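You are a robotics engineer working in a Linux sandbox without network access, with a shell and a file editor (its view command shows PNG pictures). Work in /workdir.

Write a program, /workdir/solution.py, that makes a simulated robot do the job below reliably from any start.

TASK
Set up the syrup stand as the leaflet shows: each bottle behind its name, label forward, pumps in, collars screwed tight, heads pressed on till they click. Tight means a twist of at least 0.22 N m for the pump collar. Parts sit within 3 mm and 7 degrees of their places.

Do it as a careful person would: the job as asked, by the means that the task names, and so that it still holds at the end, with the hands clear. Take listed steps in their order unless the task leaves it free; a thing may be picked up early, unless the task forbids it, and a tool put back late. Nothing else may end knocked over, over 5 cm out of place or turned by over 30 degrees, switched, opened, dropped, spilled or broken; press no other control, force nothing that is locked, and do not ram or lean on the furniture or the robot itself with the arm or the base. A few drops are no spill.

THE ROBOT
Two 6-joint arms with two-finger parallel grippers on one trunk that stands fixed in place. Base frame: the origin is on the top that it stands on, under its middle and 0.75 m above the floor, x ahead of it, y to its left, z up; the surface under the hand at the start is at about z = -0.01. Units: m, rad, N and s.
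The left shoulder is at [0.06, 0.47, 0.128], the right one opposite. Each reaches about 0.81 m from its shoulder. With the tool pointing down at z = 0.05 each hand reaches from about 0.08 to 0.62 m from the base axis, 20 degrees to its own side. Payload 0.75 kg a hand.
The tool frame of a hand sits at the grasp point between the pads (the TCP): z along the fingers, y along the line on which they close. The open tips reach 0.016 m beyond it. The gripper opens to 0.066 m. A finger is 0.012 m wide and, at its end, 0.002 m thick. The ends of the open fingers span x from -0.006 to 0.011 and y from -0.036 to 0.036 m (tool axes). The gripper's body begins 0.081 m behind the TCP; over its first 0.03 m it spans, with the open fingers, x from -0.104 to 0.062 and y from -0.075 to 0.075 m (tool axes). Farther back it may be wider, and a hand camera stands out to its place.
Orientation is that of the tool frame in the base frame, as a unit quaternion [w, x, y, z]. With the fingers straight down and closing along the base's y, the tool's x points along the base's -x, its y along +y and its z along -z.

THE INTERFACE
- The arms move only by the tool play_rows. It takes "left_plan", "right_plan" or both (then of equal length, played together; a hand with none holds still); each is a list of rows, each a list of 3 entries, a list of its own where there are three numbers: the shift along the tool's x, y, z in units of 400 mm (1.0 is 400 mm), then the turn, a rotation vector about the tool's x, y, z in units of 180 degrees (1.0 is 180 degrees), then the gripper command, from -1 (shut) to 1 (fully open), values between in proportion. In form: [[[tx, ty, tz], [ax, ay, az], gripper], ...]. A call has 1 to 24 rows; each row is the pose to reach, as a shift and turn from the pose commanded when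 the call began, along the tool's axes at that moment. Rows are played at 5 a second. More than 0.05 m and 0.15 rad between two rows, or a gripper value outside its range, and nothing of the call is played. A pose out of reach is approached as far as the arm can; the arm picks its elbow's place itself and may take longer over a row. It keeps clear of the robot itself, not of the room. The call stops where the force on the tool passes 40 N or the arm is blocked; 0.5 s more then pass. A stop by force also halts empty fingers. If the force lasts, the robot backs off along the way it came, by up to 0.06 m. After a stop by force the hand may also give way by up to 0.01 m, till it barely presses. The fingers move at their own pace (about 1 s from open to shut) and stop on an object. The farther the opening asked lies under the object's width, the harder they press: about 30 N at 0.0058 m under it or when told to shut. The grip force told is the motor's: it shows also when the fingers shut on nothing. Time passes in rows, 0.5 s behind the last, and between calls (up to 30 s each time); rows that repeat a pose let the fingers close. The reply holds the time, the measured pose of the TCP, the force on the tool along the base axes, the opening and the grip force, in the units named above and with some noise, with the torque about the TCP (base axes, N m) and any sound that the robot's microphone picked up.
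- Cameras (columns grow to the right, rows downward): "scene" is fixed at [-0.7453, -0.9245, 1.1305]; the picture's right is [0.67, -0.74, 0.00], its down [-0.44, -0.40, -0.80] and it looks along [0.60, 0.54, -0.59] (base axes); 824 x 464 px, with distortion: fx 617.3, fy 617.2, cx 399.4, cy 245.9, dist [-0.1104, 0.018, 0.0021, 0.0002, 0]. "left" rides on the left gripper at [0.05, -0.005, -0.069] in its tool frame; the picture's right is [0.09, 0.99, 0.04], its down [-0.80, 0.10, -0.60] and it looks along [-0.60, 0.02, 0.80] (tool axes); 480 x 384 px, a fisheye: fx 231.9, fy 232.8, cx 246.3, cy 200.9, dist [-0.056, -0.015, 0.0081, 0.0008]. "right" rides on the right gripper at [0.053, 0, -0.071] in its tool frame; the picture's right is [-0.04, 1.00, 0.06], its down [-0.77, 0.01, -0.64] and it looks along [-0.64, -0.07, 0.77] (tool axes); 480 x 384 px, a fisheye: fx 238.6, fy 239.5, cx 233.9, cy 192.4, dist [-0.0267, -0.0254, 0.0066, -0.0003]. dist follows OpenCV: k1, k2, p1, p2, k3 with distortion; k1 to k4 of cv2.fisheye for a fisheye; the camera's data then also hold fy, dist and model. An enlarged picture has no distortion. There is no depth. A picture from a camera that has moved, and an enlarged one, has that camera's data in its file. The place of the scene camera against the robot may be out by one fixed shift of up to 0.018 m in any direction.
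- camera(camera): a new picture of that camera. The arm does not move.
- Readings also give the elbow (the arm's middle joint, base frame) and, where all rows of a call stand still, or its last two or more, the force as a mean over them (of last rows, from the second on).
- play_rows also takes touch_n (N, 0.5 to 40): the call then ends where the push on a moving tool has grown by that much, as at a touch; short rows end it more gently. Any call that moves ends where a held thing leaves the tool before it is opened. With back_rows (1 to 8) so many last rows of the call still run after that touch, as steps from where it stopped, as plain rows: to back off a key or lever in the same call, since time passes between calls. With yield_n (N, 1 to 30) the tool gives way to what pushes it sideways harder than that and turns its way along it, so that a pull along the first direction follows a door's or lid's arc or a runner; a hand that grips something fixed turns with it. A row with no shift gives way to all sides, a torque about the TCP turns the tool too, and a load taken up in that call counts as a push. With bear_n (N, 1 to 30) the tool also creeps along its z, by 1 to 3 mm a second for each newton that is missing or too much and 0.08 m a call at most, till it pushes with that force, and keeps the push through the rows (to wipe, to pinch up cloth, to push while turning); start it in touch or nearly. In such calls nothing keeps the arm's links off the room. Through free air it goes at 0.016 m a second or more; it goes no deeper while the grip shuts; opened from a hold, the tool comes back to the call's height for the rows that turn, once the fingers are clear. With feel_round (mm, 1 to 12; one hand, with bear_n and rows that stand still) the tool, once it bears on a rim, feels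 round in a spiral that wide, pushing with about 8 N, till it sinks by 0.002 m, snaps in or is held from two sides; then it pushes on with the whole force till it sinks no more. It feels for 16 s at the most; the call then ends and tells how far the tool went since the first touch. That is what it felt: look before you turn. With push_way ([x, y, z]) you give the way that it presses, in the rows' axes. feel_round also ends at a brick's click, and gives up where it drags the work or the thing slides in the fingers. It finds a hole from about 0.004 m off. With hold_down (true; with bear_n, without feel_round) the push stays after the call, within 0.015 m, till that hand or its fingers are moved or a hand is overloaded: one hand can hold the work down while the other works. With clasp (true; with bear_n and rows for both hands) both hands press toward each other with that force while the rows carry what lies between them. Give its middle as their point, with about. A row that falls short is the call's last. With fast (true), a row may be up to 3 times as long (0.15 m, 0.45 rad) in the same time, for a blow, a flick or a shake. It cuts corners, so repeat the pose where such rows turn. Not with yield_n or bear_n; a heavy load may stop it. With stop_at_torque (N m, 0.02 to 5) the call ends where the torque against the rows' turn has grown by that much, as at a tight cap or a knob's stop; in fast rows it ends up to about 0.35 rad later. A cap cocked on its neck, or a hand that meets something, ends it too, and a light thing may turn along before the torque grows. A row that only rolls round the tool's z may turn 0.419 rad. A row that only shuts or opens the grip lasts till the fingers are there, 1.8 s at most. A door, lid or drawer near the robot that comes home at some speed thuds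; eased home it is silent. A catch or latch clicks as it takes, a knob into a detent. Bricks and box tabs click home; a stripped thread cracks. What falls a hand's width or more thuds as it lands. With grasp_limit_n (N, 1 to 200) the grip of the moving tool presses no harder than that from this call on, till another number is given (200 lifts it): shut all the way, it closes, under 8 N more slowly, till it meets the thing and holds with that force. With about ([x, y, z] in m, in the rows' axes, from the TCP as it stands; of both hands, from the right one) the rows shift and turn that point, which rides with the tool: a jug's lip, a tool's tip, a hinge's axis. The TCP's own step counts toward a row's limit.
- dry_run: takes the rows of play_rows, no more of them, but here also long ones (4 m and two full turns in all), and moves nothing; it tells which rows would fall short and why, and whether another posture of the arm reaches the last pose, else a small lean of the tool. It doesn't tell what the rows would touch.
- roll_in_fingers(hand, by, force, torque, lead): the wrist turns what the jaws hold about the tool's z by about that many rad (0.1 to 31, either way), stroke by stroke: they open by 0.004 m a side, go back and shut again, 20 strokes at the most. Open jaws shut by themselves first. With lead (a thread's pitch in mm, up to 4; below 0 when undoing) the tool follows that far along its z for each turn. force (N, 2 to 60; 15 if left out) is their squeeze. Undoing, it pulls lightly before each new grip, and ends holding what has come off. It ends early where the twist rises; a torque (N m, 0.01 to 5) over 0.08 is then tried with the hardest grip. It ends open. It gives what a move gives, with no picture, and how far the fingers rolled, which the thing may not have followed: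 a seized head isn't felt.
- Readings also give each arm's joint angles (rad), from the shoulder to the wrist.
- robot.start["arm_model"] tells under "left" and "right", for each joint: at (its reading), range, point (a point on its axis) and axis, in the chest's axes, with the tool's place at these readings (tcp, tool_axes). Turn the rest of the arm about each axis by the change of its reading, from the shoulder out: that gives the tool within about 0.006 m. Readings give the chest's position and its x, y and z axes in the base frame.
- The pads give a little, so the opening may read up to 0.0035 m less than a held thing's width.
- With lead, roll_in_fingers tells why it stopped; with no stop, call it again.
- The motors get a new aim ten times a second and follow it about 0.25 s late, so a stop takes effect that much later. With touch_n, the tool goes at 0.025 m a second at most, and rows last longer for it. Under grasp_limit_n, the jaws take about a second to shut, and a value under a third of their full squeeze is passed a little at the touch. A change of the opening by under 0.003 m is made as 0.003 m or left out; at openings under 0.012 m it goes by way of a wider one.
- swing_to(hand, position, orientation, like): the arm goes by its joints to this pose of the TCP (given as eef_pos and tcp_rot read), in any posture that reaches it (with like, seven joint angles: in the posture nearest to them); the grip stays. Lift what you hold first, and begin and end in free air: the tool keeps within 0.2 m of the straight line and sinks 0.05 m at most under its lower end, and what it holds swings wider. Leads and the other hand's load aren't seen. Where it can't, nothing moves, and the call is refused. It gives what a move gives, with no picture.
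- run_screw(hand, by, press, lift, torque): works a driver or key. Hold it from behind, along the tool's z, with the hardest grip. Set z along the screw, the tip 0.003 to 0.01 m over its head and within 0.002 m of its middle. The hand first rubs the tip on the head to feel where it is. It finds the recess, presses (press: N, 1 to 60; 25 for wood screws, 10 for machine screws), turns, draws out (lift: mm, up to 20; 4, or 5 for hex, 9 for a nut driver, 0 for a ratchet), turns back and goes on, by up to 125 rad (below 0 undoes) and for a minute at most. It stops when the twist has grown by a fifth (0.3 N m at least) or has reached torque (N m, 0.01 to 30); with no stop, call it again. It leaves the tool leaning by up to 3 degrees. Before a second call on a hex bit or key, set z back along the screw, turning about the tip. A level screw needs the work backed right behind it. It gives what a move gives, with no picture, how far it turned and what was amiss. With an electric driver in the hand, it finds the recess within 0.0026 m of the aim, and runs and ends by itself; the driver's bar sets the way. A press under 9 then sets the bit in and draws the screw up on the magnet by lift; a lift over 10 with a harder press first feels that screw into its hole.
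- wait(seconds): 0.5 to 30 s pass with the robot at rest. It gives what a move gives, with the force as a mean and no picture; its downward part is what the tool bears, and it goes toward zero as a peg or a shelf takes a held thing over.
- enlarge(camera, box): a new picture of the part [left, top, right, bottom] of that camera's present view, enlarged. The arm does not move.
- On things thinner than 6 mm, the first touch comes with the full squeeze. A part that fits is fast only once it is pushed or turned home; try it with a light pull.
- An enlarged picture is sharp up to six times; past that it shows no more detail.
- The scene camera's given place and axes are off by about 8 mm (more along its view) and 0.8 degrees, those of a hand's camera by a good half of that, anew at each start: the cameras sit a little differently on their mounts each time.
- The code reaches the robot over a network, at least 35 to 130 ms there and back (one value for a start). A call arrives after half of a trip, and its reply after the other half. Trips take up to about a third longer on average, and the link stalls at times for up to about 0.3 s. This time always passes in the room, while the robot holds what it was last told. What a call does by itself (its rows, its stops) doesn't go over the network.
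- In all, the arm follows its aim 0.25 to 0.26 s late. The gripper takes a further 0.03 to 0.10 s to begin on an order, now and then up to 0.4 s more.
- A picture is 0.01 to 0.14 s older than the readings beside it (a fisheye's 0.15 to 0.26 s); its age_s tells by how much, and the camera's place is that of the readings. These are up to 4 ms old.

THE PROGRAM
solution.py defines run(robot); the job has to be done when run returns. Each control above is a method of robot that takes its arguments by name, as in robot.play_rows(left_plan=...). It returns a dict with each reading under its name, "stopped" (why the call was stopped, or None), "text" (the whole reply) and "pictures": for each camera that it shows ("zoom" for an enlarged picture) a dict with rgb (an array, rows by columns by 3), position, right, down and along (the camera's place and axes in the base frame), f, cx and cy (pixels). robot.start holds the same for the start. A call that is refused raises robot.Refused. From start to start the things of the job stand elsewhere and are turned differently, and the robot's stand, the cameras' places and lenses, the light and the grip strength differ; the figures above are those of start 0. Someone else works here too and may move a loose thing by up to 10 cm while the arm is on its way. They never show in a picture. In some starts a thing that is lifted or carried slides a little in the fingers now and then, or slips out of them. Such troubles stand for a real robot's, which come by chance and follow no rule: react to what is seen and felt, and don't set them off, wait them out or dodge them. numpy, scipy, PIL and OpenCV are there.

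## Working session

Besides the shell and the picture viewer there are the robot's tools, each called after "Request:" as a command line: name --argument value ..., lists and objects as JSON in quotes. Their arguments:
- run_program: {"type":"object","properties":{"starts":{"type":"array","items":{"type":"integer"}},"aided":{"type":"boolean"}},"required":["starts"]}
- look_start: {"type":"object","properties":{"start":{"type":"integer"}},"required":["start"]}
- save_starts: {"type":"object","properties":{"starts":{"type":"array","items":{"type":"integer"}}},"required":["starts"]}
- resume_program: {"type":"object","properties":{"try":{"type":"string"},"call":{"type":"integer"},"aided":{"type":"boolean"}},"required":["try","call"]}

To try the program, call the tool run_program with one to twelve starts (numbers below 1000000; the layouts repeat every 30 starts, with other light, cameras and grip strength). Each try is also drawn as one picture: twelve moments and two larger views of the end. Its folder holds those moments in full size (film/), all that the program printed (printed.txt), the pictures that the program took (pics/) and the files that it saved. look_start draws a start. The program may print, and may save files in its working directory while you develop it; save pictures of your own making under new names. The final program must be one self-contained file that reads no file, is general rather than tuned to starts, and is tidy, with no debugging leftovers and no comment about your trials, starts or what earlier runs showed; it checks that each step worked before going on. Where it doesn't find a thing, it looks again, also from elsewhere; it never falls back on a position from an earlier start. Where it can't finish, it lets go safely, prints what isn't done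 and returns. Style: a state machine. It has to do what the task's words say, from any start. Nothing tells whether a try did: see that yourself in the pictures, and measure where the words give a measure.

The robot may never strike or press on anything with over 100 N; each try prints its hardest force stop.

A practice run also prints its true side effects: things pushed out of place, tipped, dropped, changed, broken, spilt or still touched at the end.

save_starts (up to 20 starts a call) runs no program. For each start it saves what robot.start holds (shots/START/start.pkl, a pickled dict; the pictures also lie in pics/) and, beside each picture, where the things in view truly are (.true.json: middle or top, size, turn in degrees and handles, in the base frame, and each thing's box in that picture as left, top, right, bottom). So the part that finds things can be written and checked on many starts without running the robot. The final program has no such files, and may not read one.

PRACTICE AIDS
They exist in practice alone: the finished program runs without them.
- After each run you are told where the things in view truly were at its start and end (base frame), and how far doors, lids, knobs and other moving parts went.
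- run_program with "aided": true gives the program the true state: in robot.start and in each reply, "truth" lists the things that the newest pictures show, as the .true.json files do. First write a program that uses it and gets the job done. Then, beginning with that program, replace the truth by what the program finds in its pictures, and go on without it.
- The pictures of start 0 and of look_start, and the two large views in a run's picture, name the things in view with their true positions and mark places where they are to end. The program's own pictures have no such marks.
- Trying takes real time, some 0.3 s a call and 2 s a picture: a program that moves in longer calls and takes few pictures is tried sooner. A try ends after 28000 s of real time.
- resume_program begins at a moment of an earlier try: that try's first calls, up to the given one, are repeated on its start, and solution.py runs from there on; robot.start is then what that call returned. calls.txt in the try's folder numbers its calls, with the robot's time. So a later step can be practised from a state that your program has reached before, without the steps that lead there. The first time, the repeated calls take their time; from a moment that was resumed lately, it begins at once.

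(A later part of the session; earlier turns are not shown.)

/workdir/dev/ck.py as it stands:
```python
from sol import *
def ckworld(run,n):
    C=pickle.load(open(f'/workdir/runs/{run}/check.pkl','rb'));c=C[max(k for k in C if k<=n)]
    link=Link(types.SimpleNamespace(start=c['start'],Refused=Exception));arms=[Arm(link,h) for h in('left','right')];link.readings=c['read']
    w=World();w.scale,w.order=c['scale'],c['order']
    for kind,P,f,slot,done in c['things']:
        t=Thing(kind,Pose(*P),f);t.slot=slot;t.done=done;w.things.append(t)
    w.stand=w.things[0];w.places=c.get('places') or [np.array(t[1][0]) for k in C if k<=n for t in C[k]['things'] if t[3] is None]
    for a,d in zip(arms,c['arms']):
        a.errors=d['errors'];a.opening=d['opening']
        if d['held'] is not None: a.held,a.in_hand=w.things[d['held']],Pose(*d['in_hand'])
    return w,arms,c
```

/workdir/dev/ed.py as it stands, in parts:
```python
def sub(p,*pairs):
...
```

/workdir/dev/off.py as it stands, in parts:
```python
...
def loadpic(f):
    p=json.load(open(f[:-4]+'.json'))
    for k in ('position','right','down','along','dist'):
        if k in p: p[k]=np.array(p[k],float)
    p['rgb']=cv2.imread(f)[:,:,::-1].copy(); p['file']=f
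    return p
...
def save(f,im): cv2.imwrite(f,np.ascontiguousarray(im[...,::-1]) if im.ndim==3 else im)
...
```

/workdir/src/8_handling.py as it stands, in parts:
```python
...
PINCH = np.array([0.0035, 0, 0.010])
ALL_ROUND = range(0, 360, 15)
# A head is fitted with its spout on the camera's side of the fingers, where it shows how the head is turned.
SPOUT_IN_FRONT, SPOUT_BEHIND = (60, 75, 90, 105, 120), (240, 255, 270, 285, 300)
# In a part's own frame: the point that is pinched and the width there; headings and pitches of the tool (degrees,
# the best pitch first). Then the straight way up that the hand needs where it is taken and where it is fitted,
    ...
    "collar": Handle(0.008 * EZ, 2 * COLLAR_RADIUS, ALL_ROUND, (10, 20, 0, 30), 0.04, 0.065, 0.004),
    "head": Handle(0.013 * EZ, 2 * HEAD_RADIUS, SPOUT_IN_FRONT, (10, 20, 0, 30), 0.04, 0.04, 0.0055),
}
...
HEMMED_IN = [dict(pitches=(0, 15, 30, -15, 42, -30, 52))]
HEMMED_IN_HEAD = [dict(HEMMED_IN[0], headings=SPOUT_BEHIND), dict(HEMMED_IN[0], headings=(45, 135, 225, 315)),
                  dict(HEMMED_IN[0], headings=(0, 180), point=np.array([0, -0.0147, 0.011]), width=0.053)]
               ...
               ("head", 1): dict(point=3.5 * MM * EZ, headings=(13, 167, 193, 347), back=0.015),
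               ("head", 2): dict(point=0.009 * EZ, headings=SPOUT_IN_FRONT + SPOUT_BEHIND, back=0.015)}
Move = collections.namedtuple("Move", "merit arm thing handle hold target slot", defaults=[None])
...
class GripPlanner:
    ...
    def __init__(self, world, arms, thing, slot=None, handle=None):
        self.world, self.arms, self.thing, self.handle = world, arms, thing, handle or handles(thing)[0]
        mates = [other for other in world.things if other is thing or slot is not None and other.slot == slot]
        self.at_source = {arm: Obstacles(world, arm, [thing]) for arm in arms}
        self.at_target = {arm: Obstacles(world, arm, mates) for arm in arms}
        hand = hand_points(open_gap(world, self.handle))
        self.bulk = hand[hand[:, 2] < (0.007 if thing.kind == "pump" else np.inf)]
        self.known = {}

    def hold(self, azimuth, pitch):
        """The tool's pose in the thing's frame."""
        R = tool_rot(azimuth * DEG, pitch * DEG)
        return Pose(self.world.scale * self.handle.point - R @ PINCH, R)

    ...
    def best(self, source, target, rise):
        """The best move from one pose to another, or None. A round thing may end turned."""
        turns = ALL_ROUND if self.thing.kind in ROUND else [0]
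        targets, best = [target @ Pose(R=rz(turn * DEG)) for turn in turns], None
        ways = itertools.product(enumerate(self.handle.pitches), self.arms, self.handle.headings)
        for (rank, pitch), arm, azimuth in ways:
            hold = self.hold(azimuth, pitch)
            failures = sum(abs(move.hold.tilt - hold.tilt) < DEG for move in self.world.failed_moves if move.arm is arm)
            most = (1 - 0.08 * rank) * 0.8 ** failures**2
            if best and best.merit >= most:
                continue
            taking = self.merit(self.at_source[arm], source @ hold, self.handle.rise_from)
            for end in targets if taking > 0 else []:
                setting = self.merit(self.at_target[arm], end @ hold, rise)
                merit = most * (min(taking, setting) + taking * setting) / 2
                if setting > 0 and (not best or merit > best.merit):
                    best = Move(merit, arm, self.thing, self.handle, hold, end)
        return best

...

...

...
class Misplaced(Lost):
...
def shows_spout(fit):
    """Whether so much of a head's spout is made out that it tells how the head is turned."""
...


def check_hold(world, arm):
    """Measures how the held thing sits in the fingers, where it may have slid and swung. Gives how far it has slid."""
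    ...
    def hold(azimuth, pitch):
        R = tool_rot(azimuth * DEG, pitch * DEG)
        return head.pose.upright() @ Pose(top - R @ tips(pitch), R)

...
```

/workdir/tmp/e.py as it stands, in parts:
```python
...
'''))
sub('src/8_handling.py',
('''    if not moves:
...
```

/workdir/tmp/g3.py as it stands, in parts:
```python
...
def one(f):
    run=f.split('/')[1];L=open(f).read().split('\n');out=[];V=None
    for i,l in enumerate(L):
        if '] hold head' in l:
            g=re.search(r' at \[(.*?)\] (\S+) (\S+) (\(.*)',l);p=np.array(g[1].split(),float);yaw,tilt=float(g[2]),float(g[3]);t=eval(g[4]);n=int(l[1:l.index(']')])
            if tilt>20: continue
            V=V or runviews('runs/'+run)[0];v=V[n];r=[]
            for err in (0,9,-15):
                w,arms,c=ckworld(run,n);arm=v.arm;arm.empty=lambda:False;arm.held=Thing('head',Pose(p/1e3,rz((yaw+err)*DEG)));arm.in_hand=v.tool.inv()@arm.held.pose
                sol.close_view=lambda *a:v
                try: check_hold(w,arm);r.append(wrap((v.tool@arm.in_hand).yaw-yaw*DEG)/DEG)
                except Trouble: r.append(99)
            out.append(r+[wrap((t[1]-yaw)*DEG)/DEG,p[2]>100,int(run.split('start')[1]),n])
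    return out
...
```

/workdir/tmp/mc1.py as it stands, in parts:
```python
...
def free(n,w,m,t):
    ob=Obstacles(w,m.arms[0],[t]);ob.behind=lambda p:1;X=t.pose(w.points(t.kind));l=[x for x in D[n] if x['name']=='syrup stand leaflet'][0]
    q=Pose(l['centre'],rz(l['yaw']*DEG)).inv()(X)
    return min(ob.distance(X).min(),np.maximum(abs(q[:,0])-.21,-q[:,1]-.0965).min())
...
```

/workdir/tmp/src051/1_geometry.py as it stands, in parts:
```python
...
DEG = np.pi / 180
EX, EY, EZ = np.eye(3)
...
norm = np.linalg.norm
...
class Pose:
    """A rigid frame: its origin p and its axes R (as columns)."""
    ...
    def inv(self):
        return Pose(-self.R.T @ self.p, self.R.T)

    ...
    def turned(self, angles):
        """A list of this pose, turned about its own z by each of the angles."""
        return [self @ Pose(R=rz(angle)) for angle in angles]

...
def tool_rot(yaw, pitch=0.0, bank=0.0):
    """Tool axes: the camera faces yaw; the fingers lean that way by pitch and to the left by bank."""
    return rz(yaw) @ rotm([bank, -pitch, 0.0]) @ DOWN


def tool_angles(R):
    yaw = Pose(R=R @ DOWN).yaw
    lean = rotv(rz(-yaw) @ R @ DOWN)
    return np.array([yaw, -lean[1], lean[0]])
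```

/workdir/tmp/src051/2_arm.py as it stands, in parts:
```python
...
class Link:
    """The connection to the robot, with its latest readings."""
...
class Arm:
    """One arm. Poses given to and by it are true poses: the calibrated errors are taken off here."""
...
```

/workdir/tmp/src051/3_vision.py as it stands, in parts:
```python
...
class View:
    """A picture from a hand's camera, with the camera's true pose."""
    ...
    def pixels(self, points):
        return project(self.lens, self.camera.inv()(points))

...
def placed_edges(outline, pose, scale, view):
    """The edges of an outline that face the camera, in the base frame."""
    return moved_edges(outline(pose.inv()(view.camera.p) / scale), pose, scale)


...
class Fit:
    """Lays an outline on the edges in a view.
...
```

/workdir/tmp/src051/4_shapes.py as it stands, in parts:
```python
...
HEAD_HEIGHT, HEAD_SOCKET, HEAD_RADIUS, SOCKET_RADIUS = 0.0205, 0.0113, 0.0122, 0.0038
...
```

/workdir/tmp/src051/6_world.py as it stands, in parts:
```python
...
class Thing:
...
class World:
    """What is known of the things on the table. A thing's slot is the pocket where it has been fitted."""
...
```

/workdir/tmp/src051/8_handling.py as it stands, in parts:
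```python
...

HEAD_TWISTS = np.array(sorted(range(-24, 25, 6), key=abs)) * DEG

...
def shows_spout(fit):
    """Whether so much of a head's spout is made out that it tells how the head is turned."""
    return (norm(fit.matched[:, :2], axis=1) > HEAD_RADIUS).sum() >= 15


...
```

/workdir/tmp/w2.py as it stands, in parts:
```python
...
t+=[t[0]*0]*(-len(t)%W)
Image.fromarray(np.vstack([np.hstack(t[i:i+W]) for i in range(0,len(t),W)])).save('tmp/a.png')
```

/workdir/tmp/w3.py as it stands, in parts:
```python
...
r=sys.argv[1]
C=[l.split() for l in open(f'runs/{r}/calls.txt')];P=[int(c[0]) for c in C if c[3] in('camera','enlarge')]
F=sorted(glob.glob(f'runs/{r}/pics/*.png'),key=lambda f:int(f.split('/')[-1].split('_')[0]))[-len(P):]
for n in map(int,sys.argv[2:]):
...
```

```bash
cd /workdir; python3 - <<'E'
import sys; sys.path.insert(0,'dev')
from ed import sub
sub('src/8_handling.py',
("""# A head is fitted with its spout on the camera's side of the fingers, where it shows how the head is turned.
SPOUT_IN_FRONT, SPOUT_BEHIND = (60, 75, 90, 105, 120), (240, 255, 270, 285, 300)
""","""# A head is fitted with its spout in plain sight of the camera, as only that shows how the head is turned.
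SPOUT_IN_SIGHT, SPOUT_HIDDEN = (60, 75, 90, 105, 120, 270), (240, 255, 285, 300)
"""),
("2 * HEAD_RADIUS, SPOUT_IN_FRONT,","2 * HEAD_RADIUS, SPOUT_IN_SIGHT,"),
("headings=SPOUT_BEHIND)","headings=SPOUT_HIDDEN)"),
("SPOUT_IN_FRONT + SPOUT_BEHIND","SPOUT_IN_SIGHT + SPOUT_HIDDEN"))
E
./mk; python3 dev/lint.py; python3 tmp/g7.py; sed -n '/^class Arm/,/def joints/p' src/2_arm.py | head -60; grep -n "def mount" -A8 src/2_arm.py; grep -n "def camera_joints" -A8 src/2_arm.py; grep -n "def gap" -A3 src/2_arm.py; ls shots | tr '\n' ' ' | cut -c1-200
```

```text
2361 solution.py
unused []
undefined []
0 120 relay 7 none 0 merit [0.07 0.31 0.94] time 3.246566159000002 front -0.984807753012208
1 70 relay 3 none 0 merit [0.08 0.47 0.94] time 2.4706015999999997 front -1.0
[[  1.     0.43   0.     1.02   1.     0.95   0.41  44.   885.  ]
 [  0.     0.94   1.     0.5    2.     0.81   0.28  45.   675.  ]
 [  0.     0.5    1.     0.07  -1.     0.81   3.08  45.   714.  ]
 [  0.     0.77   1.     0.94   2.     0.81   0.16  46.   914.  ]
 [  1.     0.77   1.     0.88   2.     0.91   0.15  46.   914.  ]
 [  1.     0.77   1.     0.91   2.     0.81   0.14  46.   914.  ]
 [  0.     1.02   2.     0.46   2.     0.87   0.08  50.   679.  ]
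 [  1.     0.94   2.     0.12  -1.     0.75   2.47  53.   686.  ]
 [  0.     1.02   2.     0.2   -1.    -0.71   2.55  56.   682.  ]
 [  1.     1.02   2.     0.08  -1.     0.97   1.62  56.   682.  ]
 [  0.     1.02   2.     0.47   2.     0.85   0.04  57.   681.  ]
 [  0.     1.02   0.     0.32   0.     0.91   0.13  58.   587.  ]
 [  0.     0.68   2.     0.41   2.     0.81   0.04  58.   649.  ]
 [  1.     0.68   2.     0.49   2.     0.97   0.05  58.   649.  ]
 [  1.     1.02   2.     0.35   2.    -0.98   0.05  61.   701.  ]
 [  0.     0.77   2.     0.31   2.     0.91   0.05  63.   705.  ]
 [  1.     0.77   2.     0.09   2.     0.97   1.36  63.   705.  ]
 [  0.     1.02   2.     0.31   2.     0.84   0.05  67.   727.  ]
 [  1.     1.02   2.     0.34   2.     0.85   0.06  67.   727.  ]
 [  1.     1.02   2.     0.33   2.     0.81   0.04  67.   727.  ]
 [  1.     1.02   2.     0.22  -1.    -0.98   0.1   71.   692.  ]
 [  0.     1.02   2.     0.16  -1.    -0.84   1.92 102.   639.  ]
 [  0.     0.94   2.     0.08  -1.     0.75   3.25 103.   686.  ]
 [  0.     0.77   2.     0.5    2.     0.91   0.1  106.   707.  ]
 [  0.     0.5    2.     0.24  -1.     0.85   0.14 106.   724.  ]
 [  0.     1.02   2.     0.17   2.    -0.87   2.52  80.   641.  ]
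 [  0.     0.94   2.     0.14   2.    -0.87   2.58  80.   651.  ]
 [  0.     0.75   2.     0.15   2.    -0.87   2.7   80.   660.  ]
 [  0.     0.71   2.     0.15   2.    -0.87   2.73  80.   667.  ]
 [  0.     1.02   1.     0.98   2.     0.98   0.17  96.   751.  ]
 [  0.     0.98   1.     0.16  -1.     0.87   2.84  96.   783.  ]
 [  0.     0.18   1.     0.16  -1.     0.87   2.85  96.   790.  ]
 [  1.     0.17   1.     0.49   1.     0.91   0.07  96.   820.  ]]
class Arm:
    """One arm. Poses given to and by it are true poses: the calibrated errors are taken off here."""

    def __init__(self, link, name):
        self.link, self.name = link, name
        start = link.robot.start
        model, chest = start["arm_model"][name], np.array(start["chest position"])
        points = np.array(model["point"]) + chest
        tool = Pose(model["tcp"] + chest, Rotation.from_matrix(np.array(model["tool_axes"]).T).as_matrix())
        self.shoulder = points[1]
        self.side = np.sign(self.shoulder[1])
        self.lengths = [0, norm(points[3] - points[1]), norm(points[5] - points[3]), 0, 0, norm(tool.p - points[5])]
        q = self.inverse(tool)
        self.signs = np.sign((self.chain(q)[2] * np.array(model["axis"])[JOINTS]).sum(1))
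        self.zero = q - self.signs * np.array(model["at"])[JOINTS]
        self.limits = np.sort(self.zero + self.signs * np.array(model["range"])[JOINTS].T, axis=0)
        self.lens = start["pictures"][name]
        self.told_mount = tool.inv() @ camera_pose(self.lens)
        self.errors = np.zeros(len(ARM_ERROR_SPREAD))
        self.aim, self.bias = tool, np.zeros(6)
        self.opening = FULL_GAP
        self.held, self.in_hand = None, None

    # kinematics

    def chain(self, q):
        """The tool's pose, and a point and the axis of each joint."""
        p, R, points, axes = self.shoulder, np.eye(3), [], []
        for angle, axis, length in zip(q, JOINT_AXES, self.lengths):
            points.append(p)
            axes.append(R @ axis)
            R = R @ rotm(axis * angle)
            p = p + length * R[:, 0]
        return Pose(p, R @ FLANGE), np.array(points), np.array(axes)

    def forward(self, q):
        return self.chain(q)[0]

    def wrist(self, pose):
        return pose.p - self.lengths[5] * pose.R[:, 2] - self.shoulder

    def drawn_in(self, pose):
        """The pose, brought toward the shoulder if it is too far."""
        wrist = self.wrist(pose)
        reach = np.sqrt(max((0.977 * sum(self.lengths[1:3])) ** 2 - wrist[2] ** 2, 0))
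        return pose.moved(min(0, reach - norm(wrist[:2])) * level(heading(wrist)))

    def inverse(self, pose):
        """Joint angles with the elbow up; the elbow is straight where the pose is too far."""
        upper, fore = self.lengths[1:3]
        wrist = self.wrist(pose)
        elbow = np.arccos(np.clip((wrist @ wrist - upper**2 - fore**2) / (2 * upper * fore), -1, 1))
        waist = heading(wrist)
        lift = -np.arctan2(wrist[2], norm(wrist[:2])) - np.arctan2(fore * np.sin(elbow), upper + fore * np.cos(elbow))
        W = (rz(waist) @ rotm(EY * (lift + elbow))).T @ pose.R @ FLANGE.T
        return np.array([waist, lift, elbow, np.arctan2(W[1, 0], -W[2, 0]),
                         np.arccos(np.clip(W[0, 0], -1, 1)), np.arctan2(W[0, 1], W[0, 2])])

    def jacobian(self, q, point):
        _, points, axes = self.chain(q)
139:    def mount(self, errors=None):
140-        """The camera's true pose in the tool frame."""
141-        errors = self.errors if errors is None else errors
142-        return self.told_mount.moved(errors[6:9], errors[9:12])
143-
144-    def camera_joints(self, told):
145-        """The joint readings that go with the told pose of the camera."""
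146-        return self.inverse(told @ self.told_mount.inv())
147-
144:    def camera_joints(self, told):
145-        """The joint readings that go with the told pose of the camera."""
146-        return self.inverse(told @ self.told_mount.inv())
147-
148-    # readings
149-
150-    def reading(self, what):
151-        return np.array(self.link.readings[f"{self.name}_{what}"], float)
152-
164:    def gap(self):
165-        return float(self.reading("finger_gap"))
166-
167-    def empty(self):
0 1 10 11 12 13 14 15 16 17 18 19 2 20 21 22 23 24 25 26 27 28 29 3 30 31 32 33 34 35 36 37 38 39 4 40 41 42 43 44 45 46 47 48 49 5 50 51 52 53 54 55 56 57 58 59 6 60 61 62 63 64 65 66 67 68 69 7 70 7
```

Request:
save_starts --starts '[158,172]'

```text
shots/158: start.pkl, pics/000_scene.true.json, pics/000_right.true.json, pics/000_left.true.json
shots/172: start.pkl, pics/000_scene.true.json, pics/000_right.true.json, pics/000_left.true.json
```

```bash
cd /workdir; grep -n "SPOUT_IN\|SPOUT_HID\|BESIDE\|HEAD_TWISTS =\|HEAD_RADIUS).sum" src/*.py | cut -c1-170; cp tmp/src051/8_handling.py src/8_handling.py; python3 - <<'E'
import sys; sys.path.insert(0,'dev')
from ed import sub
sub('src/8_handling.py',
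("""        self.known = {}
""","""        self.known, self.needs_spout = {}, thing.kind == "head" and slot is not None
"""),
('''        """The best move from one pose to another, or None. A round thing may end turned."""
''','''        """The best move from one pose to another, or None. A round thing may end turned.

        A head is best fitted with its spout on the camera's side of the fingers: only that shows if it twists there.
        """
'''),
("""            most = (1 - 0.08 * rank) * 0.8 ** failures**2
""","""            most = (1 - 0.08 * rank) * 0.8 ** failures**2 * (0.12 if self.needs_spout and azimuth > 180 else 1)
"""),
("range(-24, 25, 6)","range(-36, 37, 6)"),
("> HEAD_RADIUS).sum() >= 15","> HEAD_RADIUS).sum() > 5"))
E
./mk; python3 dev/lint.py; python3 tmp/g7.py
cat > tmp/g6.py <<'E'
import sys,re; sys.path.insert(0,'dev')
from ck import *
import sol
ims=[]
for r,ns,az,scale in (('050_start158',(729,736),240,.975),('051_start172',(705,710),270,.965)):
    st=pickle.load(open(f'shots/{r[9:]}/start.pkl','rb'));link=Link(types.SimpleNamespace(start=st,Refused=Exception));arm=Arm(link,'right')
    link.readings=dict(st,right_finger_gap=.0225);w=World();w.scale=scale
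    C=[l.split() for l in open(f'runs/{r}/calls.txt')];P=[int(c[0]) for c in C if c[3] in('camera','enlarge')]
    F=sorted(glob.glob(f'runs/{r}/pics/*.png'),key=lambda f:int(f.split('/')[-1].split('_')[0]))[-len(P):]
    first=True
    for n in ns:
        v=View(arm,loadpic(F[P.index(n)]));sol.close_view=lambda *a:v
        if first:
            pitch=round(tool_angles(v.tool.R)[1]/DEG/10)*10;R=tool_rot(az*DEG,pitch*DEG);hold=Pose(scale*.013*EZ-R@PINCH,R)
            arm.held=Thing('head',v.tool@hold.inv());arm.in_hand=hold.inv();first=False
        FS=[];_f=Fit.__init__
        def f(s,*a,**k): _f(s,*a,**k);FS.append((s,s.pose))
        Fit.__init__=f;b=arm.in_hand;check_hold(w,arm);Fit.__init__=_f
        print(r,n,pitch,'twist',round((b.inv()@arm.in_hand).yaw/DEG,1),len(FS))
        print(' ',[(round(((v.tool@b).inv()@p).yaw/DEG),round(float(s.match),2),int((norm(s.matched[:,:2],axis=1)>HEAD_RADIUS).sum())) for s,p in FS[:13]])
        im=(255*(v.rgb/255)**.6*(.75+.25*v.free[...,None])).astype(np.uint8).copy()
        for p in v.pixels(placed_edges(head_outline,v.tool@arm.in_hand,scale,v)[:,:3]): cv2.circle(im,tuple(int(x) for x in p),2,(255,0,0),-1)
        ims.append(cv2.resize(im,(380,380)))
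from PIL import Image;Image.fromarray(np.hstack(ims)).save('tmp/a.png')
E
python3 tmp/g6.py
```

```text
src/8_handling.py:6:SPOUT_IN_SIGHT, SPOUT_HIDDEN = (60, 75, 90, 105, 120, 270), (240, 255, 285, 300)
src/8_handling.py:15:    "head": Handle(0.013 * EZ, 2 * HEAD_RADIUS, SPOUT_IN_SIGHT, (10, 20, 0, 30), 0.04, 0.04, 0.0055),
src/8_handling.py:19:HEMMED_IN_HEAD = [dict(HEMMED_IN[0], headings=SPOUT_HIDDEN), dict(HEMMED_IN[0], headings=(45, 135, 225, 315)),
src/8_handling.py:25:               ("head", 2): dict(point=0.009 * EZ, headings=SPOUT_IN_SIGHT + SPOUT_HIDDEN, back=0.015)}
src/8_handling.py:170:HEAD_TWISTS = np.array(sorted(range(-36, 37, 6), key=abs)) * DEG
src/8_handling.py:223:    return (norm(fit.matched[:, :2], axis=1) > HEAD_RADIUS).sum() > 5
2363 solution.py
unused []
undefined []
0 120 relay 11 none 0 merit [0.07 0.31 0.94] time 4.008160739 front 0.75
1 70 relay 3 none 0 merit [0.07 0.41 0.94] time 2.3669547189999998 front 0.75
[[  1.     0.43   0.     1.02   1.     0.95   0.54  44.   885.  ]
 [  0.     0.94   1.     0.5    2.     0.81   0.48  45.   675.  ]
 [  0.     0.5    1.     0.07  -1.     0.81   4.01  45.   714.  ]
 [  0.     0.77   1.     0.94   2.     0.81   0.45  46.   914.  ]
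 [  1.     0.77   1.     0.88   2.     0.91   0.37  46.   914.  ]
 [  1.     0.77   1.     0.91   2.     0.81   0.37  46.   914.  ]
 [  0.     1.02   2.     0.46   2.     0.87   0.13  50.   679.  ]
 [  1.     0.94   2.     0.1   -1.    -0.75   2.37  53.   686.  ]
 [  0.     1.02   2.     0.2   -1.    -0.71   3.2   56.   682.  ]
 [  1.     1.02   2.     0.07  -1.    -0.97   1.55  56.   682.  ]
 [  0.     1.02   2.     0.47   2.     0.85   0.05  57.   681.  ]
 [  0.     1.02   0.     0.32   0.     0.91   0.2   58.   587.  ]
 [  0.     0.68   2.     0.41   2.     0.81   0.05  58.   649.  ]
 [  1.     0.68   2.     0.49   2.     0.97   0.05  58.   649.  ]
 [  1.     1.02   2.     0.31   2.     1.     0.04  61.   701.  ]
 [  0.     0.77   2.     0.31   2.     0.91   0.06  63.   705.  ]
 [  1.     0.77   2.     0.09   2.     0.97   2.35  63.   705.  ]
 [  0.     1.02   2.     0.31   2.     0.84   0.06  67.   727.  ]
 [  1.     1.02   2.     0.34   2.     0.85   0.06  67.   727.  ]
 [  1.     1.02   2.     0.33   2.     0.81   0.05  67.   727.  ]
 [  1.     1.02   2.     0.22  -1.    -0.98   0.19  71.   692.  ]
 [  0.     1.02   2.     0.07  -1.    -0.81   1.69 102.   639.  ]
 [  0.     0.94   2.     0.08  -1.     0.75   3.67 103.   686.  ]
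 [  0.     0.77   2.     0.5    2.     0.91   0.13 106.   707.  ]
 [  0.     0.5    2.     0.24  -1.     0.85   0.26 106.   724.  ]
 [  0.     1.02   2.     0.24  -1.    -0.91   0.45  80.   641.  ]
 [  0.     0.94   2.     0.24  -1.    -0.91   0.44  80.   651.  ]
 [  0.     0.75   2.     0.24  -1.    -0.91   0.45  80.   660.  ]
 [  0.     0.71   2.     0.24  -1.    -0.91   0.45  80.   667.  ]
 [  1.     0.71   2.     0.42   2.     1.     0.05  80.   667.  ]
 [  0.     1.02   1.     0.98   2.     0.98   0.22  96.   751.  ]
 [  0.     0.98   1.     0.18  -1.    -0.91   3.32  96.   783.  ]
 [  0.     0.18   1.     0.18  -1.    -0.91   3.33  96.   790.  ]
 [  1.     0.17   1.     0.49   1.     0.91   0.08  96.   820.  ]]
050_start158 729 20 twist 0.0 13
  [(-1, 0.89, 5), (-6, 0.85, 10), (5, 0.84, 2), (-13, 0.73, 9), (6, 0.81, 2), (-14, 0.85, 10), (19, 0.79, 0), (-22, 0.72, 3), (24, 0.86, 0), (-27, 0.52, 2), (30, 0.86, 0), (-32, 0.71, 1), (36, 0.84, 0)]
050_start158 736 20 twist 0.0 13
  [(3, 0.82, 2), (-5, 0.74, 3), (8, 0.8, 1), (-14, 0.78, 7), (12, 0.88, 2), (-14, 0.78, 7), (13, 0.88, 2), (-22, 0.78, 4), (24, 0.88, 0), (-28, 0.7, 2), (30, 0.9, 0), (-37, 0.75, 3), (36, 0.86, 0)]
051_start172 705 10 twist -0.4 13
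  [(0, 0.87, 12), (0, 0.91, 12), (9, 0.47, 2), (-9, 0.31, 1), (11, 0.45, 1), (-18, 0.4, 0), (18, 0.42, 0), (-24, 0.49, 0), (24, 0.31, 0), (-30, 0.51, 0), (30, 0.34, 0), (-36, 0.36, 0), (37, 0.54, 1)]
051_start172 710 10 twist -15.0 13
  [(-2, 0.69, 1), (-9, 0.71, 4), (6, 0.61, 0), (-15, 0.86, 14), (12, 0.62, 0), (-15, 0.86, 14), (18, 0.62, 0), (-25, 0.76, 1), (24, 0.59, 0), (-28, 0.78, 1), (30, 0.58, 0), (-36, 0.81, 0), (37, 0.71, 1)]
```

View /workdir/tmp/a.png

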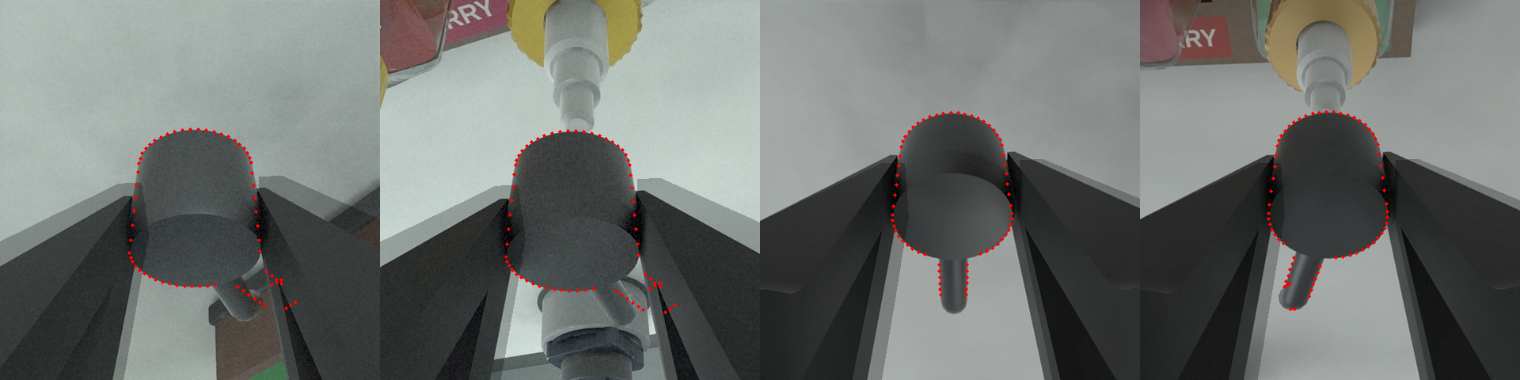

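```bash
cd /workdir; sed -i 's/for err in (0,9,-15)/for err in (0,14,-30)/; s/            V=V or runviews(.runs\/.+run)\[0\];v=V\[n\];r=\[\]/&\n            if (v.tool.R.T@rz(yaw*DEG)@-EY)[0]<0: continue/' tmp/g3.py; python3 tmp/g3.py; ./mk; python3 dev/lint.py; rm -rf tmp/src052; cp -r src tmp/src052; cp solution.py tmp/final_052.py
```

```text
0 72 [np.int64(1), np.int64(1), np.int64(1)] [0.05 0.12 2.59]
1 69 [np.int64(1), np.int64(2), np.int64(2)] [0.04 0.14 2.91]
[[ -8.48  -8.45  -8.55  -8.3    0.    30.   794.  ]
 [ -7.24  -7.2   -7.24  -7.     1.    30.   799.  ]]
2363 solution.py
unused []
undefined []
```

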